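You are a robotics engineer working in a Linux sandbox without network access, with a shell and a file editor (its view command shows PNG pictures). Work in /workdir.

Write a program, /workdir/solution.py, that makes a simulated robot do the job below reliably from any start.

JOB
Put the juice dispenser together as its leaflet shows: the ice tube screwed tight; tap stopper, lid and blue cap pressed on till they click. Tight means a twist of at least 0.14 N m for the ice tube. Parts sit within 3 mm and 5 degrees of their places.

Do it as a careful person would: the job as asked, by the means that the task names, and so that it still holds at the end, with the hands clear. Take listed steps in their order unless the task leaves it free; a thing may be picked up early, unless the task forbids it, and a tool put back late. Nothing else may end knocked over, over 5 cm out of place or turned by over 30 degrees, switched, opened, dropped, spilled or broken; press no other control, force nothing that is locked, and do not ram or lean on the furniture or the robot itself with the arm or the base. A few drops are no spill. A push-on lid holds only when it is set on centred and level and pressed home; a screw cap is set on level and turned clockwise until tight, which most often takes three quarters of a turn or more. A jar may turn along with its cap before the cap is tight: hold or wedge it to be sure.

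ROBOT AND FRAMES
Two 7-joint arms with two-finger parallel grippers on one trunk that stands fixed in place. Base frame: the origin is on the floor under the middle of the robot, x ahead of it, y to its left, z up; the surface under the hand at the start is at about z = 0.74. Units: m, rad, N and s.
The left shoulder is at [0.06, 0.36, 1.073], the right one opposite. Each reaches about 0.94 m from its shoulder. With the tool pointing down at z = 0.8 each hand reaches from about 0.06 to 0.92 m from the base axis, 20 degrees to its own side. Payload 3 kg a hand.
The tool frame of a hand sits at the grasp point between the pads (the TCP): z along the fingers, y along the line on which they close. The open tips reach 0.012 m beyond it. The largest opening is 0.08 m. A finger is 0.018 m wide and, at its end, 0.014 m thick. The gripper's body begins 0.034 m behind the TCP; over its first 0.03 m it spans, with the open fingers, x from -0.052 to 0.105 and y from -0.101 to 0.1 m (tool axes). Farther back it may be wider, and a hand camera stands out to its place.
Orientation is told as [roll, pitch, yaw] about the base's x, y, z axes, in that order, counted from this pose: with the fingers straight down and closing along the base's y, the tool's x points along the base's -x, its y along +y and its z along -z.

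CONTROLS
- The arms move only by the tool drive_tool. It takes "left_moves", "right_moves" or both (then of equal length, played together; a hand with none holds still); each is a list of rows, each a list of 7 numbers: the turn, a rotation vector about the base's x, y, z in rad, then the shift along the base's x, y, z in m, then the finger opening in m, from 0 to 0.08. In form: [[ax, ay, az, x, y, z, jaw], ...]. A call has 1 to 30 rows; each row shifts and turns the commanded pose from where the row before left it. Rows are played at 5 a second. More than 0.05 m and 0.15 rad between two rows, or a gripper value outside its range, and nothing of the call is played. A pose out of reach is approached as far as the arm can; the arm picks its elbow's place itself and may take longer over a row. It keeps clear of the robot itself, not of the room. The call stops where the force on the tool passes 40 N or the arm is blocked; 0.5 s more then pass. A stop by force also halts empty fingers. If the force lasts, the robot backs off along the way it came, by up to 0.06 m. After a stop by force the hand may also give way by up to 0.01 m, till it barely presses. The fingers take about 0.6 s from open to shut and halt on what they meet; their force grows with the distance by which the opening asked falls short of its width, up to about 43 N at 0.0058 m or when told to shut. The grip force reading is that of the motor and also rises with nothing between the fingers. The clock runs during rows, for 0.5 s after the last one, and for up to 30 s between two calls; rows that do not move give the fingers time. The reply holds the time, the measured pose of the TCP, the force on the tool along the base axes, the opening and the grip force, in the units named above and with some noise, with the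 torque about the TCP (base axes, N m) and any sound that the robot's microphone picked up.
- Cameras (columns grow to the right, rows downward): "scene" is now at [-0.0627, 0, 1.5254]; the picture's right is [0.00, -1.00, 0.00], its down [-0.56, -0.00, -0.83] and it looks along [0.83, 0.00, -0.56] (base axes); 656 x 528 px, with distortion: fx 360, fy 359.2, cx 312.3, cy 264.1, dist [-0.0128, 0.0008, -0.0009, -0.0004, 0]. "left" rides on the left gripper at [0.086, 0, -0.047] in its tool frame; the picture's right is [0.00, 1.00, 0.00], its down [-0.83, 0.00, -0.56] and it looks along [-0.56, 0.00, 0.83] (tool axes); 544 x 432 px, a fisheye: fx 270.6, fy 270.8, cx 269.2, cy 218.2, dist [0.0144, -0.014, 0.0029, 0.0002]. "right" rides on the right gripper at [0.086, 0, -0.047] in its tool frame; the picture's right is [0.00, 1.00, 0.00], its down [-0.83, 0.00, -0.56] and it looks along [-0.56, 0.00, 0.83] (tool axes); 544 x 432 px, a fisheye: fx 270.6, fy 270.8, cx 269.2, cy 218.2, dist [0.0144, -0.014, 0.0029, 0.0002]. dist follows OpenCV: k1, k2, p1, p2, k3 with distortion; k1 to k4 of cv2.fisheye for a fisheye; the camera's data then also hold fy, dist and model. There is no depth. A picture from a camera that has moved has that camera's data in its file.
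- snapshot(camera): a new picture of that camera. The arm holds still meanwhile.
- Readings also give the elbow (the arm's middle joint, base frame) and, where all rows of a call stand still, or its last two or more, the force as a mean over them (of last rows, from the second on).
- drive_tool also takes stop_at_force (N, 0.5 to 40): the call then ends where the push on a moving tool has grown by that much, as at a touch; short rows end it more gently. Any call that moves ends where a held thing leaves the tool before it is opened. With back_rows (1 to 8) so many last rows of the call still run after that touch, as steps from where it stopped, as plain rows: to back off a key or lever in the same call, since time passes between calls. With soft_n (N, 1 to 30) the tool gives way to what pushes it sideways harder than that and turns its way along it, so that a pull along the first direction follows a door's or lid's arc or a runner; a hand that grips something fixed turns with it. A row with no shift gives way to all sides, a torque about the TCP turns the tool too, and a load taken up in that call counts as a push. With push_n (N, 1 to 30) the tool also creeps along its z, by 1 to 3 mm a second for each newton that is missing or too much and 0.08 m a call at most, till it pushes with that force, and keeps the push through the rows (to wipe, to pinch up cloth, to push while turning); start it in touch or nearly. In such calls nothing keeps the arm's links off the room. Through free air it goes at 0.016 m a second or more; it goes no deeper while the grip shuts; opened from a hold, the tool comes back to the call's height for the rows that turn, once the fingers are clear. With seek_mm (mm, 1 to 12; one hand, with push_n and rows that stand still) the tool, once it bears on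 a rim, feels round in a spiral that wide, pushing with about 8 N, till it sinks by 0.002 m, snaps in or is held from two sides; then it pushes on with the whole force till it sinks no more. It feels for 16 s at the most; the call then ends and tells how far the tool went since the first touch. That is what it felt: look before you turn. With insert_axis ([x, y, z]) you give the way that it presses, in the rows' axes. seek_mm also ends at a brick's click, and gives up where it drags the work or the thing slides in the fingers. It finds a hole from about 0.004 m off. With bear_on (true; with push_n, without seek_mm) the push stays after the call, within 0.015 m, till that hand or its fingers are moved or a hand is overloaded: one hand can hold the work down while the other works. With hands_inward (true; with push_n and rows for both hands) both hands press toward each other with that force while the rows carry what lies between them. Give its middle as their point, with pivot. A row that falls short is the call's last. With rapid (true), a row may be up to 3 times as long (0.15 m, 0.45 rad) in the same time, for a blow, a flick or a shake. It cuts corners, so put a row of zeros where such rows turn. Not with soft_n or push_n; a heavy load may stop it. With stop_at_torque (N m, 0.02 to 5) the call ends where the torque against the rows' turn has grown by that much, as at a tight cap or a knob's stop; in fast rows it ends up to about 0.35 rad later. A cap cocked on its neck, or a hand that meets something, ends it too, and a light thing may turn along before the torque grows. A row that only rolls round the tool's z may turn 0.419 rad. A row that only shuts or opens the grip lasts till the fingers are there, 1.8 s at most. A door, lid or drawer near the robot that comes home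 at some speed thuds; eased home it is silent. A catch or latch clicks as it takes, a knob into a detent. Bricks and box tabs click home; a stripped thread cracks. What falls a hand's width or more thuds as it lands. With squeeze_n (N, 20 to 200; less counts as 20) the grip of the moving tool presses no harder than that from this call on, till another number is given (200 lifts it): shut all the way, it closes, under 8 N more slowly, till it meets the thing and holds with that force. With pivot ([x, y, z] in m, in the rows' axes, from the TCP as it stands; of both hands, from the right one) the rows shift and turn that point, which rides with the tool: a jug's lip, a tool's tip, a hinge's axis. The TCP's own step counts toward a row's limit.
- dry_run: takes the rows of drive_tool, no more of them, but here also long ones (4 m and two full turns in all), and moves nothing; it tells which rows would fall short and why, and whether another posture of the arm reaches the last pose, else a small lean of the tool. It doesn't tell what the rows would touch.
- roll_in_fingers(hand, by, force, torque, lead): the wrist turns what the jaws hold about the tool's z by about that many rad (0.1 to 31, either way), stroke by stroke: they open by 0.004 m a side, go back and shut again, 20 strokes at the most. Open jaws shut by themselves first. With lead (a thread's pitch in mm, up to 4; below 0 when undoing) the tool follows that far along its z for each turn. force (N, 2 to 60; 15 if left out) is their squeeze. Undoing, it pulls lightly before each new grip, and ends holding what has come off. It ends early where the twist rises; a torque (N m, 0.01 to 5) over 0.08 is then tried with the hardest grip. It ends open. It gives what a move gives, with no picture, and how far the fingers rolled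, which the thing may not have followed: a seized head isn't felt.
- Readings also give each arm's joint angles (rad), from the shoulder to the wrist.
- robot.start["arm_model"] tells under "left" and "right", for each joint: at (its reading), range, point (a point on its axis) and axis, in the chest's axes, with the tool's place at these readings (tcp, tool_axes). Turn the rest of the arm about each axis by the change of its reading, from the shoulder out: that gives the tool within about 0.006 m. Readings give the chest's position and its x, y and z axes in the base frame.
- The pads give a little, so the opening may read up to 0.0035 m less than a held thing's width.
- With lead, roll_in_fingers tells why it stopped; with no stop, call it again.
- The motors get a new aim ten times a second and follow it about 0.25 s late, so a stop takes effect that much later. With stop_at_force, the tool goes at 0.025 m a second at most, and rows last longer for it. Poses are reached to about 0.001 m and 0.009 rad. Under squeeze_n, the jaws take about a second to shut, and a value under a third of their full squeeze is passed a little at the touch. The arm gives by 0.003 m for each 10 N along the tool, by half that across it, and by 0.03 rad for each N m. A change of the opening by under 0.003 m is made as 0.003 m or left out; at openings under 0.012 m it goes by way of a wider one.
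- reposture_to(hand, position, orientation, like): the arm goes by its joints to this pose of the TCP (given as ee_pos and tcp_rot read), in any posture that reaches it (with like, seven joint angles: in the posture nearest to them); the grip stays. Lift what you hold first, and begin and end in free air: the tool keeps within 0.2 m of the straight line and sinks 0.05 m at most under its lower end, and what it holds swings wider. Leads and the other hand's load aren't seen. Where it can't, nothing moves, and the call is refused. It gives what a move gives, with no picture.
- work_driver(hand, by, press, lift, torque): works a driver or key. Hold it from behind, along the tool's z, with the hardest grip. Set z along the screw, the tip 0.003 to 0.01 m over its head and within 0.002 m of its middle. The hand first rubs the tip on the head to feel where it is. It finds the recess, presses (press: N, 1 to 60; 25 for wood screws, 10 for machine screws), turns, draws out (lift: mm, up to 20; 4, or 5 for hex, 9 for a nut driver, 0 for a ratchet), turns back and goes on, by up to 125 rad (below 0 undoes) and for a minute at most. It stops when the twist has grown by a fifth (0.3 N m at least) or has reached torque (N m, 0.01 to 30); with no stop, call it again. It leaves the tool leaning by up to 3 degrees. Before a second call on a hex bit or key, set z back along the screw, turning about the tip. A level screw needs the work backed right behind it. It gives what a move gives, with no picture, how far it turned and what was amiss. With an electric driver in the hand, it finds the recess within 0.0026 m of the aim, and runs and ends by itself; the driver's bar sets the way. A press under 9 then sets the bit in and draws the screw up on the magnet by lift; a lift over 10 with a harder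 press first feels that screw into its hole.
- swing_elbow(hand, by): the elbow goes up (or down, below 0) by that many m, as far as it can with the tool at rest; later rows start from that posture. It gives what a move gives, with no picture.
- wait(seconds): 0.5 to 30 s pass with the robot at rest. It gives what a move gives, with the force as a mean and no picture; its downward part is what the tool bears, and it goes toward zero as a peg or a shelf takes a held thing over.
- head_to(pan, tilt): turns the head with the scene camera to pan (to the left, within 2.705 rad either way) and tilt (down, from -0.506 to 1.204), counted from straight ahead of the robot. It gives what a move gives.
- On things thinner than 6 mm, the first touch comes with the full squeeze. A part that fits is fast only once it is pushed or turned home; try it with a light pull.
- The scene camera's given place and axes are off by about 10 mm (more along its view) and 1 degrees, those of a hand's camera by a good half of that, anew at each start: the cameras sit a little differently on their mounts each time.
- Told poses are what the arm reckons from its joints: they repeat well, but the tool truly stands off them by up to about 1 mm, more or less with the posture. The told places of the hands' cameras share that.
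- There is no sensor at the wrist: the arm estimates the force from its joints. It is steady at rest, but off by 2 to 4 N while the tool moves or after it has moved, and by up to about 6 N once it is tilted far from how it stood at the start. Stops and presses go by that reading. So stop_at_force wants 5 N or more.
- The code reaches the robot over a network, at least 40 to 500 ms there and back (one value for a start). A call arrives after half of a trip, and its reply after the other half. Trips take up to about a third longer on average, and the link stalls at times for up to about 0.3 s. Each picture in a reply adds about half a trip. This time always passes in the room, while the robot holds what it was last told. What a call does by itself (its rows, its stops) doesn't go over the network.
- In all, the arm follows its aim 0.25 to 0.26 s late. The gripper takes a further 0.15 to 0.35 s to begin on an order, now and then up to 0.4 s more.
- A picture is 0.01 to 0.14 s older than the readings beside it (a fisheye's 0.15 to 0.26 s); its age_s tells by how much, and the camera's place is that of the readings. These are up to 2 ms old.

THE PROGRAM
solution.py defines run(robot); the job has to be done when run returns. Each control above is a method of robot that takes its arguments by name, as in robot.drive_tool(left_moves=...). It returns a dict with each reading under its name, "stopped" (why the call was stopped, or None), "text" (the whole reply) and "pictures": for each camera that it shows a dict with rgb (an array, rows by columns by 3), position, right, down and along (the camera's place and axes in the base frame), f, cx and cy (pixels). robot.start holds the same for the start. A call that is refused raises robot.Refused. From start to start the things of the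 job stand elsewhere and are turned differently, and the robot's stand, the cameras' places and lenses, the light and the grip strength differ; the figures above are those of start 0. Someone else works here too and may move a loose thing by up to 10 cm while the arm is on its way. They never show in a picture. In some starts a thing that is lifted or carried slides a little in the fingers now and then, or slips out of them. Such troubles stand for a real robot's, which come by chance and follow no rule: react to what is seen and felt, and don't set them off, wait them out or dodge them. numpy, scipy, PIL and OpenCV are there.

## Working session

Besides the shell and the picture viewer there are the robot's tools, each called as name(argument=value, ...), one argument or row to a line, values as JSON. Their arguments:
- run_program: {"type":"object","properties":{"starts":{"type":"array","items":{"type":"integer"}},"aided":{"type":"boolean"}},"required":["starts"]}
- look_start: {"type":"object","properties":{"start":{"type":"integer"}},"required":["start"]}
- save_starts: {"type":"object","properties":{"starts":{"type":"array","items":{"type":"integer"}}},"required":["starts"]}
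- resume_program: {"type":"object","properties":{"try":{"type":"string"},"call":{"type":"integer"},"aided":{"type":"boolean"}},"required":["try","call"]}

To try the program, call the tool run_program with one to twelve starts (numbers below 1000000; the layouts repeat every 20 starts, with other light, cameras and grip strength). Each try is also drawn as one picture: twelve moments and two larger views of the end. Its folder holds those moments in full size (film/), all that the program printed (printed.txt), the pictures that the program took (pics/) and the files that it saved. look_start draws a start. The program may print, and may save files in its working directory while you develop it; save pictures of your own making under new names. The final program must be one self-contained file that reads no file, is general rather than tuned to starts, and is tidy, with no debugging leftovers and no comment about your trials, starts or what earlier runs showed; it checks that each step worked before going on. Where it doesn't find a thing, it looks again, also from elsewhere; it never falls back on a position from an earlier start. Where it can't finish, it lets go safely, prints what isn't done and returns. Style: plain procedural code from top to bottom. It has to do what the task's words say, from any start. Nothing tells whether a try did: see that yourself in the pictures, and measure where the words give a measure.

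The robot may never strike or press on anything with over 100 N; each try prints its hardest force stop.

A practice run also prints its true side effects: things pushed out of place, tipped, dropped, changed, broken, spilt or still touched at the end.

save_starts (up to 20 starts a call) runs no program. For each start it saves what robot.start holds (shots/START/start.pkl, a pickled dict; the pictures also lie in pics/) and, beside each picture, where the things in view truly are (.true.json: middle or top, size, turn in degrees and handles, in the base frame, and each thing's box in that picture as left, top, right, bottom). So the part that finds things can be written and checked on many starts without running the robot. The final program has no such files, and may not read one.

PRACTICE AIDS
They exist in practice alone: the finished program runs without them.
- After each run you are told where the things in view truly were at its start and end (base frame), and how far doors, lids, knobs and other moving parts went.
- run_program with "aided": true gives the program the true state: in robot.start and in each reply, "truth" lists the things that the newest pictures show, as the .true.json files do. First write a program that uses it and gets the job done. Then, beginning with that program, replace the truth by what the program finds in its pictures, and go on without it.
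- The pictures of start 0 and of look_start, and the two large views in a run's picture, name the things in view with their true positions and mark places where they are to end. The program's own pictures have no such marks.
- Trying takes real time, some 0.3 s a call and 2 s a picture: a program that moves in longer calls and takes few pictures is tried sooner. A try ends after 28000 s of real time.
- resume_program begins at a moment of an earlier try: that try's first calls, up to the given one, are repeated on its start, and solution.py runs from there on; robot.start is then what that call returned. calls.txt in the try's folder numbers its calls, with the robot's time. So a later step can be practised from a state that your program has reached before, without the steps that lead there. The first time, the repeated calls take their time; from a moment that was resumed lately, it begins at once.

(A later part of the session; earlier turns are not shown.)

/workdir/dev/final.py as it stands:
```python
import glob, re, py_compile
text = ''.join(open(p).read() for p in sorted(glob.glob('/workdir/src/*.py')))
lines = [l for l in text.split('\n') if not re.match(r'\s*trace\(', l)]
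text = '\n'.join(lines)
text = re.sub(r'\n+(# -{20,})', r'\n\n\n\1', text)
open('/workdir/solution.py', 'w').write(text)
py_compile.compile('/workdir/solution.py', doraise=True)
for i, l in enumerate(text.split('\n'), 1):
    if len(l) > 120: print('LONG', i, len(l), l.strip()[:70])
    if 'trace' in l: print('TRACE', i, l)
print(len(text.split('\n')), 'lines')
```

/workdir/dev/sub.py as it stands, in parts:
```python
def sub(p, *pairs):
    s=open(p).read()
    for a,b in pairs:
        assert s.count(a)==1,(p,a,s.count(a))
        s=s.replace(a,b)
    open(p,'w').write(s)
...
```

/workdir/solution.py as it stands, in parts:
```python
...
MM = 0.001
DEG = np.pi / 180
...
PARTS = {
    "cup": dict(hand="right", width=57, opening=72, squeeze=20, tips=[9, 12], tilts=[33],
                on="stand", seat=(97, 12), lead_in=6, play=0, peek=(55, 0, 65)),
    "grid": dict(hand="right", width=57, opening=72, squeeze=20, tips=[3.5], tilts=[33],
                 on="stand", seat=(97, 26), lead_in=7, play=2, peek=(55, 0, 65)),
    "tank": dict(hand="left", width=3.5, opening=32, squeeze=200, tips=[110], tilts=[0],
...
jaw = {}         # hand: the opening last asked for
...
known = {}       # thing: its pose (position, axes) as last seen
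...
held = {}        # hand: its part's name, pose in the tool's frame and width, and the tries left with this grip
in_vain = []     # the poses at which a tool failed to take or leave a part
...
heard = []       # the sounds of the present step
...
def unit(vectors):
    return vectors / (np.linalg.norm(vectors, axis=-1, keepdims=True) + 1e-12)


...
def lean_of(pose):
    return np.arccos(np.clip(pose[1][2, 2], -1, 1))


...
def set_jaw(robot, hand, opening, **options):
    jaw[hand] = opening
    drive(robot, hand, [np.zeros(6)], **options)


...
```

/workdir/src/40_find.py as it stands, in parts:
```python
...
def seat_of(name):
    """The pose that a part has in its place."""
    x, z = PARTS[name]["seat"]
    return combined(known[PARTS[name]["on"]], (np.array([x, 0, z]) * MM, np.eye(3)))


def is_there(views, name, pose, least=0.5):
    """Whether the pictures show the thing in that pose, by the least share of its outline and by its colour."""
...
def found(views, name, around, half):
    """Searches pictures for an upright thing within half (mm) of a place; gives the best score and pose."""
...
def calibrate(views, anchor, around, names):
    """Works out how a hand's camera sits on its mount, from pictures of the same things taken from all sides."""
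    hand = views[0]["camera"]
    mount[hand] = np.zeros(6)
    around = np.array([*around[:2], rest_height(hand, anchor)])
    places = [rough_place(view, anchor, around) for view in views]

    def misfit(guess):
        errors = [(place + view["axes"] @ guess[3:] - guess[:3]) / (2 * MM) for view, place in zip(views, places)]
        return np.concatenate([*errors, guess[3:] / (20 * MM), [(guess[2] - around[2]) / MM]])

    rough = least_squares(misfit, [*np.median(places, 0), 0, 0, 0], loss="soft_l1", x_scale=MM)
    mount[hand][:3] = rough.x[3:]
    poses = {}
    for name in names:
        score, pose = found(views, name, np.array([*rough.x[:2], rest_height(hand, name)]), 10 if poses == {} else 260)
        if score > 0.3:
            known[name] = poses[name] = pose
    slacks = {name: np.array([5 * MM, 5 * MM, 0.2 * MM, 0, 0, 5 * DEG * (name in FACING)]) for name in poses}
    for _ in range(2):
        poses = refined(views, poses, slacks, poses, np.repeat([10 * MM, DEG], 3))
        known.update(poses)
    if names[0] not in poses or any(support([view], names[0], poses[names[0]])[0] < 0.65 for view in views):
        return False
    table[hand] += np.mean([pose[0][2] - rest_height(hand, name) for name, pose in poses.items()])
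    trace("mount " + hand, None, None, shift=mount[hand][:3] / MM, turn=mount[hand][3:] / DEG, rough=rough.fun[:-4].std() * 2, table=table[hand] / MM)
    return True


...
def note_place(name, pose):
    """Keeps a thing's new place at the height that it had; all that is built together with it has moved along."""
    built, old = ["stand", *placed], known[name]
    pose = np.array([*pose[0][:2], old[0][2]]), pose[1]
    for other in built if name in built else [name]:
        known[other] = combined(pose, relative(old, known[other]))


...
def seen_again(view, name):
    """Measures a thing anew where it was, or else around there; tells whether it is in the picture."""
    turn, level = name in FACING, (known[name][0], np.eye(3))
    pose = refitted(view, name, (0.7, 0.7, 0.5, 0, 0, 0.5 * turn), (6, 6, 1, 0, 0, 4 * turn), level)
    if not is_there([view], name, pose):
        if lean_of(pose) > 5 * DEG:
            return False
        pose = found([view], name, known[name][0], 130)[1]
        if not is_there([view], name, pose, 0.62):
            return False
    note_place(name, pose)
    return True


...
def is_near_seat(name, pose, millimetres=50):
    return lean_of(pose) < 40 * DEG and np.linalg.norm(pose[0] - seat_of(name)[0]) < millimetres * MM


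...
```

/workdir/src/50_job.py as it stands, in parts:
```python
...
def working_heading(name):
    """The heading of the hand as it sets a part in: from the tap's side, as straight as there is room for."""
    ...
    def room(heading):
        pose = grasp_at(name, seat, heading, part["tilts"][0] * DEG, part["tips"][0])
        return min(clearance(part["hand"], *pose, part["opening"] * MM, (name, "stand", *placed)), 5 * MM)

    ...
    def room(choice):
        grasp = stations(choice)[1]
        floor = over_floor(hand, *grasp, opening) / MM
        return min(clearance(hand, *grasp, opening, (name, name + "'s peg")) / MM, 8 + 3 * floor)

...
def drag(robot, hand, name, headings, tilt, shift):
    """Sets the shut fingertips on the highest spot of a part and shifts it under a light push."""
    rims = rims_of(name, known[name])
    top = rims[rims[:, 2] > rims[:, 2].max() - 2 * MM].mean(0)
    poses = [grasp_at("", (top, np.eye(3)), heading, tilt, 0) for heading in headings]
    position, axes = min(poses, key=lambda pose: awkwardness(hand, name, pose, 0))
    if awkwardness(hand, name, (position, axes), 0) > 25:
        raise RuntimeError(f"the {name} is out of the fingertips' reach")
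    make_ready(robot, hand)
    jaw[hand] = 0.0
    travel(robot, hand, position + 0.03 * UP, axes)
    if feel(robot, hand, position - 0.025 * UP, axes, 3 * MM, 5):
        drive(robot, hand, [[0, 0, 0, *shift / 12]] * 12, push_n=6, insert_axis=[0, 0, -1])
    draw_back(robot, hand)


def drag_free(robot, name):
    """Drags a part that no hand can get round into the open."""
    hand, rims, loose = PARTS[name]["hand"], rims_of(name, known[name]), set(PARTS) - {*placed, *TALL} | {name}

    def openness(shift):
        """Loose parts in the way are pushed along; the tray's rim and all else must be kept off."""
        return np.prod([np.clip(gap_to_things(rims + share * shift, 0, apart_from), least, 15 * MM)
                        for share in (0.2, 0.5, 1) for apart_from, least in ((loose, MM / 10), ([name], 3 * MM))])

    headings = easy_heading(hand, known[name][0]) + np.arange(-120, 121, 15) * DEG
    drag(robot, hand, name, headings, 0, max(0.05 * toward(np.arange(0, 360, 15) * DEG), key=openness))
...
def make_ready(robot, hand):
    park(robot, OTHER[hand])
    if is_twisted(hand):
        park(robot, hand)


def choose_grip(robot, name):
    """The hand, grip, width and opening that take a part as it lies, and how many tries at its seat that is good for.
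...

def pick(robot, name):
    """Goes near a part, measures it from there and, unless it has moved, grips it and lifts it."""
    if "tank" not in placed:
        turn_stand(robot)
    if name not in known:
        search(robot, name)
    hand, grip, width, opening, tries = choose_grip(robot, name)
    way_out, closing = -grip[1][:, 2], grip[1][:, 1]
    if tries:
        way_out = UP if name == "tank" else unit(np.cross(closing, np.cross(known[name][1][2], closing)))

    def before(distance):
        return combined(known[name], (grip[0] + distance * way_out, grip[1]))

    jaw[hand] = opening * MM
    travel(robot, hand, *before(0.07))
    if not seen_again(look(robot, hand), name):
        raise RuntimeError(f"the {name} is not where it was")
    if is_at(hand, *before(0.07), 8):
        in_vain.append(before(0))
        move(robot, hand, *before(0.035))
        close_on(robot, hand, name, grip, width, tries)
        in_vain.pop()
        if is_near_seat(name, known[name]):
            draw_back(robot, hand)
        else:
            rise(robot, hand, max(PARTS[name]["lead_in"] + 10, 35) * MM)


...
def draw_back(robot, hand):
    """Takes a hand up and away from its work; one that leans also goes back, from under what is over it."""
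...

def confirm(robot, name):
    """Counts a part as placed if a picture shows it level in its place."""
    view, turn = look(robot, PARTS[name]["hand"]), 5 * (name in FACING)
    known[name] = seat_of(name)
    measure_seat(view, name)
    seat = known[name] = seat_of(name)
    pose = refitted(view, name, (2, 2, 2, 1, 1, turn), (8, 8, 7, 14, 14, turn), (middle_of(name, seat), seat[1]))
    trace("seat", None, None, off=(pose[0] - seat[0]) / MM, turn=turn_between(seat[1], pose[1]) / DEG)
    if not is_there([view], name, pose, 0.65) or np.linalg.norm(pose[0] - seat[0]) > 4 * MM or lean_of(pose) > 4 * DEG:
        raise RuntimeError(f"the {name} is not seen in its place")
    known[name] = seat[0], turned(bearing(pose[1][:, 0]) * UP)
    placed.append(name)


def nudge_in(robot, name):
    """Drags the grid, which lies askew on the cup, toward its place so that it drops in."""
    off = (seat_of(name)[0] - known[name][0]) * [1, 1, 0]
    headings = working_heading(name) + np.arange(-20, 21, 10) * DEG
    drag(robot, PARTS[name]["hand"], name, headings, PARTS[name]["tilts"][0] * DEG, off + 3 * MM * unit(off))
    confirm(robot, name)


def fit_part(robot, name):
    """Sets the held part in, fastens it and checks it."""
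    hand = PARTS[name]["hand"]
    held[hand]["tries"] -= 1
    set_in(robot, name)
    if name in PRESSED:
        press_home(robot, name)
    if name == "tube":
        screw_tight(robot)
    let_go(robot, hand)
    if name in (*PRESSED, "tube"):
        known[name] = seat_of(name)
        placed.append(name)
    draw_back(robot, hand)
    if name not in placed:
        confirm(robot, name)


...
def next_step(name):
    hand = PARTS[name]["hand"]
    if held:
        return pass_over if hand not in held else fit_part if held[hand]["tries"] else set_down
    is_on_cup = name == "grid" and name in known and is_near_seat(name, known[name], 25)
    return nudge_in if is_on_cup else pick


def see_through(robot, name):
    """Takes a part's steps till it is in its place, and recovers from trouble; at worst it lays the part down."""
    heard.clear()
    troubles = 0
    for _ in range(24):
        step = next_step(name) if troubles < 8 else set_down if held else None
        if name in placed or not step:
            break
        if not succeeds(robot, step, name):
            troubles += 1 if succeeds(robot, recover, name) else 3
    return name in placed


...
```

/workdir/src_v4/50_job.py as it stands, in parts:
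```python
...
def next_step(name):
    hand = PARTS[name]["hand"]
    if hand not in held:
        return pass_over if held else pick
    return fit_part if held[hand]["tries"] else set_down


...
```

```bash
cd /workdir && cat > /tmp/e.py <<'EOF'
exec(open('dev/sub.py').read())
sub('src/40_find.py',
('''    if not is_there([view], name, pose):
        if lean_of(pose) > 5 * DEG:
            return False
        pose = found([view], name, known[name][0], 130)[1]
        if not is_there([view], name, pose, 0.62):
            return False
    note_place(name, pose)
''','''    if not is_there([view], name, pose, 0.54):
        elsewhere = found([view], name, known[name][0], 130)[1]
        if lean_of(pose) < 5 * DEG and is_there([view], name, elsewhere, 0.62):
            pose = elsewhere
        elif not is_there([view], name, pose, 0.42 if name == "stand" else 0.5):
            return False
    note_place(name, pose)
'''))
sub('src/50_job.py',
('''    """Sets the shut fingertips on the highest spot of a part and shifts it under a light push."""''',
'''    """Sets the shut fingertips on a part's highest spot and shifts it under a light push; False without room."""'''),
('''        raise RuntimeError(f"the {name} is out of the fingertips' reach")
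    make_ready(robot, hand)
    jaw[hand] = 0.0
''','''        return False
    make_ready(robot, hand)
    set_jaw(robot, hand, 0, squeeze_n=200)
'''),
('''insert_axis=[0, 0, -1])
    draw_back(robot, hand)


def drag_free''','''insert_axis=[0, 0, -1])
    draw_back(robot, hand)
    in_vain.append((position, axes))
    return True


def nudge_in(robot, name):
    """Drags the grid, which lies askew on the cup, toward its place so that it drops in; False without room."""
    off = (seat_of(name)[0] - known[name][0]) * [1, 1, 0]
    headings = working_heading(name) + np.array([-10, 0, 10]) * DEG
    return drag(robot, PARTS[name]["hand"], name, headings, PARTS[name]["tilts"][0] * DEG, off + 3 * MM * unit(off))


def drag_free'''),
('''    hand, grip, width, opening, tries = choose_grip(robot, name)
''','''    if name == "grid" and is_near_seat(name, known[name], 25) and nudge_in(robot, name):
        return confirm(robot, name)
    hand, grip, width, opening, tries = choose_grip(robot, name)
'''),
('''    if held:
        return pass_over if hand not in held else fit_part if held[hand]["tries"] else set_down
    is_on_cup = name == "grid" and name in known and is_near_seat(name, known[name], 25)
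    return nudge_in if is_on_cup else pick
''','''    if hand not in held:
        return pass_over if held else pick
    return fit_part if held[hand]["tries"] else set_down
'''),
('''    heard.clear()
''','''    heard.clear()
    in_vain.clear()
'''))
s=open('src/50_job.py').read()
i=s.rindex('def nudge_in('); j=s.index('def fit_part(')
s=s[:i]+s[j:]
i=s.index('def confirm('); j=s.index('def fit_part('); c=s[i:j]; s=s[:i]+s[j:]
k=s.index('def pick('); s=s[:k]+c+s[k:]
open('src/50_job.py','w').write(s)
EOF
python3 /tmp/e.py && sh dev/mk3.sh "[dict(grid='off',stop='tank'), dict(cup='off',grid='off',stop='tank')]" && python3 -m py_compile solution.py
```

```text
(no output)
```

run_program(
  starts=[261,264,266,267],
  aided=true,
)

```text
start 261: the program ran to its end; ended at 399 s after 204 calls; force stops 0; side effects: none; picture: runs/037_start261/film.png
truly, at the start (base frame, m): dispenser stand middle [0.493, 0.116, 0.808], turned 63.0 degrees; drip cup middle [0.406, -0.119, 0.754], turned -89.0 degrees; drip grid middle [0.41, -0.213, 0.773], turned -89.0 degrees; dispenser tank middle [0.497, 0.427, 0.811], turned -81.0 degrees; tap stopper middle [0.478, -0.177, 0.759], turned -89.0 degrees; ice tube middle [0.578, 0.318, 0.828], turned -81.0 degrees; dispenser lid middle [0.564, -0.132, 0.759], turned -89.0 degrees; ice tube cap middle [0.53, -0.256, 0.753], turned -89.0 degrees; dispenser parts tray middle [0.498, -0.181, 0.754], turned -89.0 degrees; ripe mango bottle middle [0.585, -0.56, 0.814], turned -40.0 degrees; dispenser tank tray middle [0.482, 0.384, 0.747], turned -81.0 degrees; dispenser leaflet middle [0.783, 0.066, 0.873], turned -89.0 degrees; green mango bottle middle [0.745, -0.56, 0.814], turned 10.0 degrees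; green mango bottle middle [0.585, -0.645, 0.814], turned -15.0 degrees
truly, at the end (base frame, m): dispenser stand middle [0.479, 0.098, 0.808], turned -66.0 degrees; drip cup middle [0.423, 0.074, 0.762], turned -59.0 degrees; drip grid middle [0.424, 0.074, 0.771], turned -6.0 degrees; dispenser tank middle [0.497, 0.427, 0.811], turned -81.0 degrees; tap stopper middle [0.478, -0.177, 0.759], turned -89.0 degrees; ice tube middle [0.578, 0.318, 0.828], turned -81.0 degrees; dispenser lid middle [0.564, -0.132, 0.759], turned -89.0 degrees; ice tube cap middle [0.53, -0.256, 0.753], turned -89.0 degrees; dispenser tank tray middle [0.482, 0.384, 0.747], turned -81.0 degrees; ripe mango bottle middle [0.585, -0.56, 0.814], turned -40.0 degrees; dispenser parts tray middle [0.498, -0.181, 0.754], turned -89.0 degrees; green mango bottle middle [0.585, -0.645, 0.814], turned -15.0 degrees
Trouble: the cup is not seen in its place
Trouble: the grid is not seen in its place
Not done: tank, stopper, tube, lid, cap.

start 264: the program ran to its end; ended at 387 s after 181 calls; force stops 0; side effects: none; picture: runs/037_start264/film.png
truly, at the start (base frame, m): dispenser stand middle [0.445, 0.05, 0.808], turned 64.0 degrees; drip cup middle [0.403, -0.154, 0.754], turned -92.0 degrees; drip grid middle [0.403, -0.249, 0.773], turned -92.0 degrees; dispenser tank middle [0.522, 0.366, 0.811], turned -92.0 degrees; tap stopper middle [0.472, -0.216, 0.759], turned -92.0 degrees; ice tube middle [0.581, 0.244, 0.828], turned -92.0 degrees; dispenser lid middle [0.561, -0.176, 0.759], turned -92.0 degrees; ice tube cap middle [0.519, -0.298, 0.753], turned -92.0 degrees; dispenser leaflet middle [0.771, 0.14, 0.873], turned -92.0 degrees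; ripe mango bottle middle [0.585, -0.61, 0.814], turned -40.0 degrees; dispenser parts tray middle [0.492, -0.222, 0.754], turned -92.0 degrees; green mango bottle middle [0.585, -0.695, 0.814], turned -15.0 degrees; green mango bottle middle [0.745, -0.61, 0.814], turned 10.0 degrees; dispenser tank tray middle [0.499, 0.327, 0.747], turned -92.0 degrees; mango milk bottle middle [0.745, -0.695, 0.814], turned 35.0 degrees; mango milk bottle middle [0.585, -0.78, 0.814], turned 60.0 degrees
truly, at the end (base frame, m): dispenser stand middle [0.453, 0.061, 0.808], turned -72.0 degrees; drip cup middle [0.394, 0.043, 0.762], turned -28.0 degrees; drip grid middle [0.395, 0.044, 0.771], turned 163.0 degrees; dispenser tank middle [0.522, 0.366, 0.811], turned -92.0 degrees; tap stopper middle [0.472, -0.216, 0.759], turned -92.0 degrees; ice tube middle [0.581, 0.244, 0.828], turned -92.0 degrees; dispenser lid middle [0.561, -0.176, 0.759], turned -92.0 degrees; ice tube cap middle [0.519, -0.298, 0.753], turned -92.0 degrees; dispenser tank tray middle [0.499, 0.327, 0.747], turned -92.0 degrees; dispenser parts tray middle [0.492, -0.222, 0.754], turned -92.0 degrees; ripe mango bottle middle [0.585, -0.61, 0.814], turned -40.0 degrees
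Trouble: the right hand was stopped: stopped in row 2 (right hand): the held thing left the tool; the commanded pose is now the measured one
Trouble: the grid is not seen in its place
Trouble: the right hand fell short of its aim
Trouble: the right hand fell short of its aim
Not done: tank, stopper, tube, lid, cap.

start 266: the program ran to its end; ended at 344 s after 179 calls; force stops 0; side effects: none; picture: runs/037_start266/film.png
truly, at the start (base frame, m): dispenser stand middle [0.438, 0.098, 0.808], turned -109.0 degrees; drip cup middle [0.405, -0.097, 0.754], turned -90.0 degrees; drip grid middle [0.406, -0.192, 0.773], turned -90.0 degrees; dispenser tank middle [0.519, 0.394, 0.811], turned -93.0 degrees; tap stopper middle [0.474, -0.158, 0.759], turned -90.0 degrees; ice tube middle [0.575, 0.271, 0.828], turned -93.0 degrees; dispenser lid middle [0.562, -0.115, 0.759], turned -90.0 degrees; ice tube cap middle [0.524, -0.238, 0.753], turned -90.0 degrees; dispenser leaflet middle [0.774, 0.058, 0.873], turned -90.0 degrees; dispenser parts tray middle [0.494, -0.163, 0.754], turned -90.0 degrees; ripe mango bottle middle [0.585, -0.56, 0.814], turned -40.0 degrees; dispenser tank tray middle [0.495, 0.355, 0.747], turned -93.0 degrees; green mango bottle middle [0.585, -0.645, 0.814], turned -15.0 degrees; green mango bottle middle [0.745, -0.56, 0.814], turned 10.0 degrees
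truly, at the end (base frame, m): dispenser stand middle [0.448, 0.084, 0.808], turned -75.0 degrees; drip cup middle [0.389, 0.069, 0.762], turned -49.0 degrees; drip grid middle [0.389, 0.07, 0.771], turned 3.0 degrees; dispenser tank middle [0.519, 0.394, 0.811], turned -93.0 degrees; tap stopper middle [0.474, -0.158, 0.759], turned -90.0 degrees; ice tube middle [0.575, 0.271, 0.828], turned -93.0 degrees; dispenser lid middle [0.562, -0.115, 0.759], turned -90.0 degrees; ice tube cap middle [0.524, -0.238, 0.753], turned -90.0 degrees; dispenser tank tray middle [0.495, 0.355, 0.747], turned -93.0 degrees; ripe mango bottle middle [0.585, -0.56, 0.814], turned -40.0 degrees; dispenser parts tray middle [0.494, -0.163, 0.754], turned -90.0 degrees; green mango bottle middle [0.585, -0.645, 0.814], turned -15.0 degrees
Trouble: the cup is not seen in its place
Trouble: the grid is not seen in its place
Not done: tank, stopper, tube, lid, cap.

start 267: the program ran to its end; ended at 409 s after 198 calls; force stops 0; side effects: none; picture: runs/037_start267/film.png
truly, at the start (base frame, m): dispenser stand middle [0.462, 0.162, 0.808], turned -93.0 degrees; drip cup middle [0.358, -0.021, 0.754], turned -90.0 degrees; drip grid middle [0.36, -0.116, 0.773], turned -90.0 degrees; dispenser tank middle [0.468, 0.435, 0.811], turned -93.0 degrees; tap stopper middle [0.428, -0.081, 0.759], turned -90.0 degrees; ice tube middle [0.525, 0.311, 0.828], turned -93.0 degrees; dispenser lid middle [0.516, -0.038, 0.759], turned -90.0 degrees; ice tube cap middle [0.478, -0.161, 0.753], turned -90.0 degrees; dispenser leaflet middle [0.74, 0.129, 0.873], turned -99.0 degrees; dispenser tank tray middle [0.445, 0.396, 0.747], turned -93.0 degrees;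 dispenser parts tray middle [0.448, -0.086, 0.754], turned -90.0 degrees; ripe mango bottle middle [0.535, -0.51, 0.814], turned -40.0 degrees; green mango bottle middle [0.695, -0.51, 0.814], turned 10.0 degrees
truly, at the end (base frame, m): dispenser stand middle [0.459, 0.149, 0.808], turned -70.0 degrees; drip cup middle [0.402, 0.127, 0.762], turned -57.0 degrees; drip grid middle [0.402, 0.128, 0.771], turned -37.0 degrees; dispenser tank middle [0.468, 0.435, 0.811], turned -93.0 degrees; tap stopper middle [0.428, -0.081, 0.759], turned -90.0 degrees; ice tube middle [0.525, 0.311, 0.828], turned -93.0 degrees; dispenser lid middle [0.516, -0.038, 0.759], turned -90.0 degrees; ice tube cap middle [0.478, -0.161, 0.753], turned -90.0 degrees; ripe mango bottle middle [0.535, -0.51, 0.814], turned -40.0 degrees; dispenser tank tray middle [0.445, 0.396, 0.747], turned -93.0 degrees; green mango bottle middle [0.535, -0.595, 0.814], turned -15.0 degrees; green mango bottle middle [0.695, -0.51, 0.814], turned 10.0 degrees; mango milk bottle middle [0.535, -0.68, 0.814], turned 60.0 degrees
Trouble: the grid is not seen in its place
Trouble: the right hand was stopped: stopped in row 3 (right hand): the force on the tool changed by as much as was asked; the commanded pose now lies on the row's line, as far along as the tool got
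Trouble: the right hand was stopped: stopped in row 2 (right hand): the force on the tool changed by as much as was asked; the commanded pose now lies on the row's line, as far along as the tool got
Not done: tank, stopper, tube, lid, cap.
```

```bash
cd /workdir && python3 dev/final.py && python3 -m pyflakes solution.py 2>&1 | head; cp -r src src_v5
```

```text
1569 lines
python3.13: No module named pyflakes
```

run_program(
  starts=[1000,1001,1002,1003,1004,1005,1006,1007,1008,1009,1010,1011],
)

```text
start 1000: the program ran to its end; ended at 472 s after 238 calls; force stops 0; side effects: none; picture: runs/038_start1000/film.png
truly, at the start (base frame, m): dispenser stand middle [0.761, 0.157, 0.808], turned 82.0 degrees; drip cup middle [0.653, -0.084, 0.754], turned -92.0 degrees; drip grid middle [0.651, -0.179, 0.773], turned -92.0 degrees; dispenser tank middle [0.757, 0.46, 0.811], turned -91.0 degrees; tap stopper middle [0.721, -0.146, 0.759], turned -92.0 degrees; ice tube middle [0.818, 0.339, 0.828], turned -91.0 degrees; dispenser lid middle [0.81, -0.106, 0.759], turned -92.0 degrees; ice tube cap middle [0.768, -0.228, 0.753], turned -92.0 degrees; dispenser tank tray middle [0.735, 0.421, 0.747], turned -91.0 degrees; dispenser parts tray middle [0.74, -0.152, 0.754], turned -92.0 degrees
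truly, at the end (base frame, m): dispenser stand middle [0.664, 0.136, 0.808], turned -64.0 degrees; drip cup middle [0.609, 0.111, 0.762], turned -61.0 degrees; drip grid middle [0.609, 0.111, 0.771], turned -74.0 degrees; dispenser tank middle [0.676, 0.141, 0.912], turned -64.0 degrees; tap stopper middle [0.61, 0.109, 0.882], turned -73.0 degrees; ice tube middle [0.697, 0.151, 0.934], turned -92.0 degrees; dispenser lid middle [0.697, 0.151, 0.986], turned -62.0 degrees; ice tube cap middle [0.697, 0.151, 1.016], turned -94.0 degrees
The dispenser is put together.

start 1001: the program ran to its end; ended at 551 s after 260 calls; force stops 1, the hardest at 40 N; side effects: none; picture: runs/038_start1001/film.png
truly, at the start (base frame, m): dispenser stand middle [0.493, 0.116, 0.808], turned 63.0 degrees; drip cup middle [0.406, -0.119, 0.754], turned -89.0 degrees; drip grid middle [0.41, -0.213, 0.773], turned -89.0 degrees; dispenser tank middle [0.497, 0.427, 0.811], turned -81.0 degrees; tap stopper middle [0.478, -0.177, 0.759], turned -89.0 degrees; ice tube middle [0.578, 0.318, 0.828], turned -81.0 degrees; dispenser lid middle [0.564, -0.132, 0.759], turned -89.0 degrees; ice tube cap middle [0.53, -0.256, 0.753], turned -89.0 degrees; dispenser leaflet middle [0.783, 0.066, 0.873], turned -89.0 degrees; dispenser parts tray middle [0.498, -0.181, 0.754], turned -89.0 degrees; dispenser tank tray middle [0.482, 0.384, 0.747], turned -81.0 degrees; ripe mango bottle middle [0.585, -0.56, 0.814], turned -40.0 degrees
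truly, at the end (base frame, m): dispenser stand middle [0.466, 0.1, 0.808], turned -70.0 degrees; drip cup middle [0.408, 0.079, 0.762], turned -21.0 degrees; drip grid middle [0.408, 0.079, 0.771], turned 8.0 degrees; dispenser tank middle [0.478, 0.104, 0.912], turned -69.0 degrees; tap stopper middle [0.409, 0.077, 0.882], turned -50.0 degrees; ice tube middle [0.5, 0.113, 0.934], turned -75.0 degrees; dispenser lid middle [0.5, 0.113, 0.986], turned -55.0 degrees; ice tube cap middle [0.5, 0.113, 1.016], turned -97.0 degrees; dispenser tank tray middle [0.482, 0.384, 0.747], turned -81.0 degrees; ripe mango bottle middle [0.585, -0.56, 0.814], turned -40.0 degrees; dispenser parts tray middle [0.498, -0.181, 0.754], turned -89.0 degrees; green mango bottle middle [0.585, -0.645, 0.814], turned -15.0 degrees
The dispenser is put together.

start 1002: the program ran to its end; ended at 473 s after 241 calls; force stops 0; side effects: none; picture: runs/038_start1002/film.png
truly, at the start (base frame, m): dispenser stand middle [0.403, 0.067, 0.808], turned -60.0 degrees; drip cup middle [0.354, -0.133, 0.754], turned -90.0 degrees; drip grid middle [0.356, -0.228, 0.773], turned -90.0 degrees; dispenser tank middle [0.465, 0.379, 0.811], turned -92.0 degrees; tap stopper middle [0.424, -0.193, 0.759], turned -90.0 degrees; ice tube middle [0.523, 0.256, 0.828], turned -92.0 degrees; dispenser lid middle [0.512, -0.149, 0.759], turned -90.0 degrees; ice tube cap middle [0.474, -0.272, 0.753], turned -90.0 degrees; dispenser leaflet middle [0.743, 0.042, 0.873], turned -83.0 degrees; dispenser parts tray middle [0.444, -0.197, 0.754], turned -90.0 degrees; dispenser tank tray middle [0.441, 0.34, 0.747], turned -92.0 degrees; ripe mango bottle middle [0.535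, -0.61, 0.814], turned -40.0 degrees; green mango bottle middle [0.695, -0.61, 0.814], turned 10.0 degrees
truly, at the end (base frame, m): dispenser stand middle [0.453, 0.071, 0.808], turned -72.0 degrees; drip cup middle [0.395, 0.053, 0.762], turned -10.0 degrees; drip grid middle [0.394, 0.053, 0.771], turned 134.0 degrees; dispenser tank middle [0.465, 0.075, 0.912], turned -73.0 degrees; tap stopper middle [0.395, 0.054, 0.882], turned 133.0 degrees; ice tube middle [0.487, 0.082, 0.934], turned -103.0 degrees; dispenser lid middle [0.487, 0.082, 0.986], turned -59.0 degrees; ice tube cap middle [0.487, 0.082, 1.016], turned -96.0 degrees; dispenser tank tray middle [0.441, 0.34, 0.747], turned -92.0 degrees; ripe mango bottle middle [0.535, -0.61, 0.814], turned -40.0 degrees; dispenser parts tray middle [0.444, -0.197, 0.754], turned -90.0 degrees
The dispenser is put together.

start 1003: the program ran to its end; ended at 413 s after 234 calls; force stops 0; side effects: none; picture: runs/038_start1003/film.png
truly, at the start (base frame, m): dispenser stand middle [0.58, 0.116, 0.808], turned -90.0 degrees; drip cup middle [0.447, -0.052, 0.754], turned -85.0 degrees; drip grid middle [0.457, -0.146, 0.773], turned -85.0 degrees; dispenser tank middle [0.552, 0.469, 0.811], turned -88.0 degrees; tap stopper middle [0.522, -0.106, 0.759], turned -85.0 degrees; ice tube middle [0.618, 0.351, 0.828], turned -88.0 degrees; dispenser lid middle [0.606, -0.055, 0.759], turned -85.0 degrees; ice tube cap middle [0.579, -0.181, 0.753], turned -85.0 degrees; dispenser parts tray middle [0.542, -0.109, 0.754], turned -85.0 degrees; ripe mango bottle middle [0.635, -0.51, 0.814], turned -40.0 degrees; dispenser leaflet middle [0.849, 0.141, 0.873], turned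 -81.0 degrees; green mango bottle middle [0.795, -0.51, 0.814], turned 10.0 degrees; green mango bottle middle [0.635, -0.595, 0.814], turned -15.0 degrees; dispenser tank tray middle [0.531, 0.428, 0.747], turned -88.0 degrees
truly, at the end (base frame, m): dispenser stand middle [0.567, 0.154, 0.808], turned -71.0 degrees; drip cup middle [0.509, 0.135, 0.762], turned -65.0 degrees; drip grid middle [0.51, 0.136, 0.771], turned -27.0 degrees; dispenser tank middle [0.579, 0.158, 0.912], turned -73.0 degrees; tap stopper middle [0.509, 0.136, 0.882], turned -86.0 degrees; ice tube middle [0.601, 0.165, 0.934], turned -89.0 degrees; dispenser lid middle [0.601, 0.165, 0.986], turned -60.0 degrees; ice tube cap middle [0.601, 0.165, 1.016], turned -101.0 degrees; dispenser tank tray middle [0.531, 0.428, 0.747], turned -88.0 degrees; ripe mango bottle middle [0.635, -0.51, 0.814], turned -40.0 degrees; green mango bottle middle [0.635, -0.595, 0.814], turned -15.0 degrees
The dispenser is put together.

start 1004: the program ran to its end; ended at 460 s after 234 calls; force stops 0; side effects: none; picture: runs/038_start1004/film.png
truly, at the start (base frame, m): dispenser stand middle [0.445, 0.05, 0.808], turned 64.0 degrees; drip cup middle [0.403, -0.154, 0.754], turned -92.0 degrees; drip grid middle [0.403, -0.249, 0.773], turned -92.0 degrees; dispenser tank middle [0.522, 0.366, 0.811], turned -92.0 degrees; tap stopper middle [0.472, -0.216, 0.759], turned -92.0 degrees; ice tube middle [0.581, 0.244, 0.828], turned -92.0 degrees; dispenser lid middle [0.561, -0.176, 0.759], turned -92.0 degrees; ice tube cap middle [0.519, -0.298, 0.753], turned -92.0 degrees; dispenser leaflet middle [0.771, 0.14, 0.873], turned -92.0 degrees; dispenser tank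 tray middle [0.499, 0.327, 0.747], turned -92.0 degrees; dispenser parts tray middle [0.492, -0.222, 0.754], turned -92.0 degrees
truly, at the end (base frame, m): dispenser stand middle [0.454, 0.053, 0.808], turned -67.0 degrees; drip cup middle [0.397, 0.03, 0.762], turned -9.0 degrees; drip grid middle [0.397, 0.03, 0.771], turned 164.0 degrees; dispenser tank middle [0.465, 0.058, 0.912], turned -67.0 degrees; tap stopper middle [0.397, 0.029, 0.882], turned -57.0 degrees; ice tube middle [0.487, 0.067, 0.934], turned -90.0 degrees; dispenser lid middle [0.487, 0.067, 0.986], turned -58.0 degrees; ice tube cap middle [0.487, 0.067, 1.016], turned -94.0 degrees; dispenser tank tray middle [0.499, 0.327, 0.747], turned -92.0 degrees; dispenser parts tray middle [0.492, -0.222, 0.754], turned -92.0 degrees; ripe mango bottle middle [0.585, -0.61, 0.814], turned -40.0 degrees
The dispenser is put together.

start 1005: the program ran to its end; ended at 433 s after 236 calls; force stops 0; side effects: none; picture: runs/038_start1005/film.png
truly, at the start (base frame, m): dispenser stand middle [0.413, 0.262, 0.808], turned 140.0 degrees; drip cup middle [0.35, 0.055, 0.754], turned -92.0 degrees; drip grid middle [0.349, -0.04, 0.773], turned -92.0 degrees; dispenser tank middle [0.454, 0.586, 0.811], turned -96.0 degrees; tap stopper middle [0.419, -0.007, 0.759], turned -92.0 degrees; ice tube middle [0.505, 0.46, 0.828], turned -96.0 degrees; dispenser lid middle [0.508, 0.033, 0.759], turned -92.0 degrees; ice tube cap middle [0.466, -0.089, 0.753], turned -92.0 degrees; dispenser leaflet middle [0.729, 0.25, 0.873], turned -93.0 degrees; dispenser tank tray middle [0.428, 0.548, 0.747], turned -96.0 degrees; dispenser parts tray middle [0.438, -0.013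, 0.754], turned -92.0 degrees; ripe mango bottle middle [0.535, -0.41, 0.814], turned -40.0 degrees; green mango bottle middle [0.695, -0.41, 0.814], turned 10.0 degrees
truly, at the end (base frame, m): dispenser stand middle [0.453, 0.262, 0.808], turned -75.0 degrees; drip cup middle [0.395, 0.246, 0.762], turned -72.0 degrees; drip grid middle [0.395, 0.246, 0.771], turned -43.0 degrees; dispenser tank middle [0.465, 0.266, 0.912], turned -74.0 degrees; tap stopper middle [0.394, 0.245, 0.882], turned -100.0 degrees; ice tube middle [0.487, 0.272, 0.934], turned -98.0 degrees; dispenser lid middle [0.487, 0.272, 0.986], turned -57.0 degrees; ice tube cap middle [0.487, 0.272, 1.016], turned -80.0 degrees; ripe mango bottle middle [0.535, -0.41, 0.814], turned -40.0 degrees; green mango bottle middle [0.535, -0.495, 0.814], turned -15.0 degrees; dispenser tank tray middle [0.428, 0.548, 0.747], turned -96.0 degrees; mango milk bottle middle [0.535, -0.58, 0.814], turned 60.0 degrees; green mango bottle middle [0.695, -0.41, 0.814], turned 10.0 degrees; mango milk bottle middle [0.695, -0.495, 0.814], turned 35.0 degrees
Trouble: the left hand fell short of its aim
The dispenser is put together.

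start 1006: the program ran to its end; ended at 478 s after 259 calls; force stops 2, the hardest at 46 N; side effects: none; picture: runs/038_start1006/film.png
truly, at the start (base frame, m): dispenser stand middle [0.438, 0.098, 0.808], turned -109.0 degrees; drip cup middle [0.405, -0.097, 0.754], turned -90.0 degrees; drip grid middle [0.406, -0.192, 0.773], turned -90.0 degrees; dispenser tank middle [0.519, 0.394, 0.811], turned -93.0 degrees; tap stopper middle [0.474, -0.158, 0.759], turned -90.0 degrees; ice tube middle [0.575, 0.271, 0.828], turned -93.0 degrees; dispenser lid middle [0.562, -0.115, 0.759], turned -90.0 degrees; ice tube cap middle [0.524, -0.238, 0.753], turned -90.0 degrees; dispenser tank tray middle [0.495, 0.355, 0.747], turned -93.0 degrees; dispenser parts tray middle [0.494, -0.163, 0.754], turned -90.0 degrees; dispenser leaflet middle [0.774, 0.058, 0.873], turned -90.0 degrees; ripe mango bottle middle [0.585, -0.56, 0.814], turned -40.0 degrees
truly, at the end (base frame, m): dispenser stand middle [0.508, 0.092, 0.808], turned -74.0 degrees; drip cup middle [0.45, 0.075, 0.762], turned -40.0 degrees; drip grid middle [0.451, 0.074, 0.771], turned 1.0 degrees; dispenser tank middle [0.521, 0.096, 0.912], turned -74.0 degrees; tap stopper middle [0.45, 0.076, 0.882], turned -61.0 degrees; ice tube middle [0.543, 0.102, 0.934], turned -117.0 degrees; dispenser lid middle [0.543, 0.102, 0.986], turned -63.0 degrees; ice tube cap middle [0.543, 0.102, 1.016], turned -92.0 degrees; dispenser tank tray middle [0.495, 0.355, 0.747], turned -93.0 degrees; ripe mango bottle middle [0.585, -0.56, 0.814], turned -40.0 degrees; dispenser parts tray middle [0.494, -0.163, 0.754], turned -90.0 degrees; green mango bottle middle [0.585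, -0.645, 0.814], turned -15.0 degrees
The dispenser is put together.

start 1007: the program ran to its end; ended at 449 s after 237 calls; force stops 0; side effects: none; picture: runs/038_start1007/film.png
truly, at the start (base frame, m): dispenser stand middle [0.462, 0.162, 0.808], turned -93.0 degrees; drip cup middle [0.358, -0.021, 0.754], turned -90.0 degrees; drip grid middle [0.36, -0.116, 0.773], turned -90.0 degrees; dispenser tank middle [0.468, 0.435, 0.811], turned -93.0 degrees; tap stopper middle [0.428, -0.081, 0.759], turned -90.0 degrees; ice tube middle [0.525, 0.312, 0.828], turned -93.0 degrees; dispenser lid middle [0.516, -0.038, 0.759], turned -90.0 degrees; ice tube cap middle [0.478, -0.161, 0.753], turned -90.0 degrees; dispenser leaflet middle [0.74, 0.129, 0.873], turned -99.0 degrees; dispenser tank tray middle [0.444, 0.396, 0.747], turned -93.0 degrees; green mango bottle middle [0.695, -0.51, 0.814], turned 10.0 degrees; ripe mango bottle middle [0.535, -0.51, 0.814], turned -40.0 degrees; dispenser parts tray middle [0.448, -0.086, 0.754], turned -90.0 degrees
truly, at the end (base frame, m): dispenser stand middle [0.458, 0.147, 0.808], turned -71.0 degrees; drip cup middle [0.401, 0.126, 0.762], turned -48.0 degrees; drip grid middle [0.401, 0.126, 0.771], turned -10.0 degrees; dispenser tank middle [0.471, 0.151, 0.912], turned -72.0 degrees; tap stopper middle [0.4, 0.128, 0.882], turned -59.0 degrees; ice tube middle [0.493, 0.158, 0.934], turned -129.0 degrees; dispenser lid middle [0.493, 0.158, 0.986], turned -55.0 degrees; ice tube cap middle [0.493, 0.158, 1.016], turned -85.0 degrees; ripe mango bottle middle [0.535, -0.51, 0.814], turned -40.0 degrees; dispenser tank tray middle [0.444, 0.396, 0.747], turned -93.0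 degrees; green mango bottle middle [0.535, -0.595, 0.814], turned -15.0 degrees; green mango bottle middle [0.695, -0.51, 0.814], turned 10.0 degrees; mango milk bottle middle [0.535, -0.68, 0.814], turned 60.0 degrees
The dispenser is put together.

start 1008: the program ran to its end; ended at 394 s after 215 calls; force stops 0; side effects: none; picture: runs/038_start1008/film.png
truly, at the start (base frame, m): dispenser stand middle [0.681, 0.126, 0.808], turned -78.0 degrees; drip cup middle [0.605, -0.085, 0.754], turned -90.0 degrees; drip grid middle [0.607, -0.18, 0.773], turned -90.0 degrees; dispenser tank middle [0.719, 0.435, 0.811], turned -90.0 degrees; tap stopper middle [0.675, -0.145, 0.759], turned -90.0 degrees; ice tube middle [0.782, 0.315, 0.828], turned -90.0 degrees; dispenser lid middle [0.763, -0.102, 0.759], turned -90.0 degrees; ice tube cap middle [0.725, -0.225, 0.753], turned -90.0 degrees; dispenser tank tray middle [0.697, 0.395, 0.747], turned -90.0 degrees; dispenser parts tray middle [0.695, -0.15, 0.754], turned -90.0 degrees
truly, at the end (base frame, m): dispenser stand middle [0.68, 0.127, 0.808], turned -79.0 degrees; drip cup middle [0.621, 0.115, 0.762], turned -75.0 degrees; drip grid middle [0.62, 0.115, 0.771], turned -87.0 degrees; dispenser tank middle [0.693, 0.13, 0.912], turned -81.0 degrees; tap stopper middle [0.62, 0.118, 0.882], turned -89.0 degrees; ice tube middle [0.716, 0.134, 0.934], turned -89.0 degrees; dispenser lid middle [0.716, 0.134, 0.986], turned -62.0 degrees; ice tube cap middle [0.716, 0.134, 1.016], turned -106.0 degrees
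The dispenser is put together.

start 1009: the program ran to its end; ended at 495 s after 234 calls; force stops 0; side effects: none; picture: runs/038_start1009/film.png
truly, at the start (base frame, m): dispenser stand middle [0.46, 0.165, 0.808], turned 88.0 degrees; drip cup middle [0.41, -0.039, 0.754], turned -94.0 degrees; drip grid middle [0.406, -0.134, 0.773], turned -94.0 degrees; dispenser tank middle [0.501, 0.484, 0.811], turned -86.0 degrees; tap stopper middle [0.476, -0.104, 0.759], turned -94.0 degrees; ice tube middle [0.572, 0.369, 0.828], turned -86.0 degrees; dispenser lid middle [0.566, -0.066, 0.759], turned -94.0 degrees; ice tube cap middle [0.521, -0.187, 0.753], turned -94.0 degrees; ripe mango bottle middle [0.585, -0.51, 0.814], turned -40.0 degrees; dispenser leaflet middle [0.797, 0.166, 0.873], turned -94.0 degrees; green mango bottle middle [0.745, -0.51, 0.814], turned 10.0 degrees; dispenser parts tray middle [0.495, -0.11, 0.754], turned -94.0 degrees; green mango bottle middle [0.585, -0.595, 0.814], turned -15.0 degrees; dispenser tank tray middle [0.482, 0.443, 0.747], turned -86.0 degrees; mango milk bottle middle [0.745, -0.595, 0.814], turned 35.0 degrees
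truly, at the end (base frame, m): dispenser stand middle [0.451, 0.168, 0.808], turned -67.0 degrees; drip cup middle [0.395, 0.143, 0.762], turned -64.0 degrees; drip grid middle [0.396, 0.144, 0.771], turned -14.0 degrees; dispenser tank middle [0.463, 0.173, 0.912], turned -69.0 degrees; tap stopper middle [0.394, 0.146, 0.882], turned -75.0 degrees; ice tube middle [0.484, 0.181, 0.934], turned -89.0 degrees; dispenser lid middle [0.484, 0.181, 0.986], turned -51.0 degrees; ice tube cap middle [0.484, 0.181, 1.016], turned -92.0 degrees; ripe mango bottle middle [0.585, -0.51, 0.814], turned -40.0 degrees; dispenser tank tray middle [0.482, 0.443, 0.747], turned -86.0 degrees; green mango bottle middle [0.585, -0.595, 0.814], turned -15.0 degrees
The dispenser is put together.

start 1010: the program ran to its end; ended at 434 s after 237 calls; force stops 0; side effects: none; picture: runs/038_start1010/film.png
truly, at the start (base frame, m): dispenser stand middle [0.394, 0.263, 0.808], turned -54.0 degrees; drip cup middle [0.348, 0.045, 0.754], turned -92.0 degrees; drip grid middle [0.347, -0.05, 0.773], turned -92.0 degrees; dispenser tank middle [0.466, 0.567, 0.811], turned -94.0 degrees; tap stopper middle [0.416, -0.018, 0.759], turned -92.0 degrees; ice tube middle [0.521, 0.443, 0.828], turned -94.0 degrees; dispenser lid middle [0.506, 0.022, 0.759], turned -92.0 degrees; ice tube cap middle [0.463, -0.099, 0.753], turned -92.0 degrees; dispenser parts tray middle [0.436, -0.023, 0.754], turned -92.0 degrees; dispenser tank tray middle [0.442, 0.529, 0.747], turned -94.0 degrees; dispenser leaflet middle [0.745, 0.233, 0.873], turned -83.0 degrees
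truly, at the end (base frame, m): dispenser stand middle [0.481, 0.295, 0.808], turned -66.0 degrees; drip cup middle [0.425, 0.27, 0.762], turned -63.0 degrees; drip grid middle [0.426, 0.27, 0.771], turned -34.0 degrees; dispenser tank middle [0.493, 0.3, 0.912], turned -67.0 degrees; tap stopper middle [0.425, 0.272, 0.882], turned -96.0 degrees; ice tube middle [0.514, 0.309, 0.934], turned -27.0 degrees; dispenser lid middle [0.514, 0.309, 0.986], turned -56.0 degrees; ice tube cap middle [0.514, 0.309, 1.016], turned -79.0 degrees; ripe mango bottle middle [0.535, -0.41, 0.814], turned -40.0 degrees; green mango bottle middle [0.535, -0.495, 0.814], turned -15.0 degrees; dispenser tank tray middle [0.442, 0.529, 0.747], turned -94.0 degrees; mango milk bottle middle [0.535, -0.58, 0.814], turned 60.0 degrees; green mango bottle middle [0.695, -0.41, 0.814], turned 10.0 degrees; mango milk bottle middle [0.695, -0.495, 0.814], turned 35.0 degrees
The dispenser is put together.

start 1011: the program ran to its end; ended at 522 s after 233 calls; force stops 0; side effects: none; picture: runs/038_start1011/film.png
truly, at the start (base frame, m): dispenser stand middle [0.461, 0.174, 0.808], turned 78.0 degrees; drip cup middle [0.356, -0.069, 0.754], turned -89.0 degrees; drip grid middle [0.361, -0.164, 0.773], turned -89.0 degrees; dispenser tank middle [0.474, 0.526, 0.811], turned -90.0 degrees; tap stopper middle [0.428, -0.127, 0.759], turned -89.0 degrees; ice tube middle [0.538, 0.406, 0.828], turned -90.0 degrees; dispenser lid middle [0.515, -0.082, 0.759], turned -89.0 degrees; ice tube cap middle [0.479, -0.206, 0.753], turned -89.0 degrees; dispenser leaflet middle [0.73, 0.114, 0.873], turned -90.0 degrees; green mango bottle middle [0.695,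 -0.51, 0.814], turned 10.0 degrees; ripe mango bottle middle [0.535, -0.51, 0.814], turned -40.0 degrees; dispenser tank tray middle [0.452, 0.486, 0.747], turned -90.0 degrees; mango milk bottle middle [0.695, -0.595, 0.814], turned 35.0 degrees; green mango bottle middle [0.535, -0.595, 0.814], turned -15.0 degrees; dispenser parts tray middle [0.448, -0.132, 0.754], turned -89.0 degrees
truly, at the end (base frame, m): dispenser stand middle [0.454, 0.177, 0.808], turned -64.0 degrees; drip cup middle [0.4, 0.149, 0.762], turned -27.0 degrees; drip grid middle [0.4, 0.15, 0.771], turned 4.0 degrees; dispenser tank middle [0.466, 0.182, 0.912], turned -65.0 degrees; tap stopper middle [0.399, 0.151, 0.882], turned -55.0 degrees; ice tube middle [0.487, 0.192, 0.934], turned -95.0 degrees; dispenser lid middle [0.487, 0.192, 0.986], turned -48.0 degrees; ice tube cap middle [0.487, 0.192, 1.016], turned -87.0 degrees; ripe mango bottle middle [0.535, -0.51, 0.814], turned -40.0 degrees; dispenser tank tray middle [0.452, 0.486, 0.747], turned -90.0 degrees; green mango bottle middle [0.535, -0.595, 0.814], turned -15.0 degrees; dispenser parts tray middle [0.448, -0.132, 0.754], turned -89.0 degrees; green mango bottle middle [0.695, -0.51, 0.814], turned 10.0 degrees; mango milk bottle middle [0.535, -0.68, 0.814], turned 60.0 degrees
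The dispenser is put together.
```

```bash
cd /workdir; ls; ls -d */ | head -50; wc -l solution.py; ls tries 2>/dev/null | tail -20
```

```text
__pycache__
dev
moves.txt
pics
runs
shots
solution.py
src
src_v1
src_v2
src_v3
src_v4
src_v5
start0
trace.txt
__pycache__/
dev/
pics/
runs/
shots/
src/
src_v1/
src_v2/
src_v3/
src_v4/
src_v5/
start0/
1568 solution.py
```

```bash
cd /workdir; ls runs | tail -15; ls runs/038_start1006; grep -n -i "stop" runs/038_start1006/calls.txt | grep -v "stop_at" | head -20
```

```text
037_start264
037_start266
037_start267
038_start1000
038_start1001
038_start1002
038_start1003
038_start1004
038_start1005
038_start1006
038_start1007
038_start1008
038_start1009
038_start1010
038_start1011
calls.txt
film
film.png
pics
printed.txt
solution.py
```

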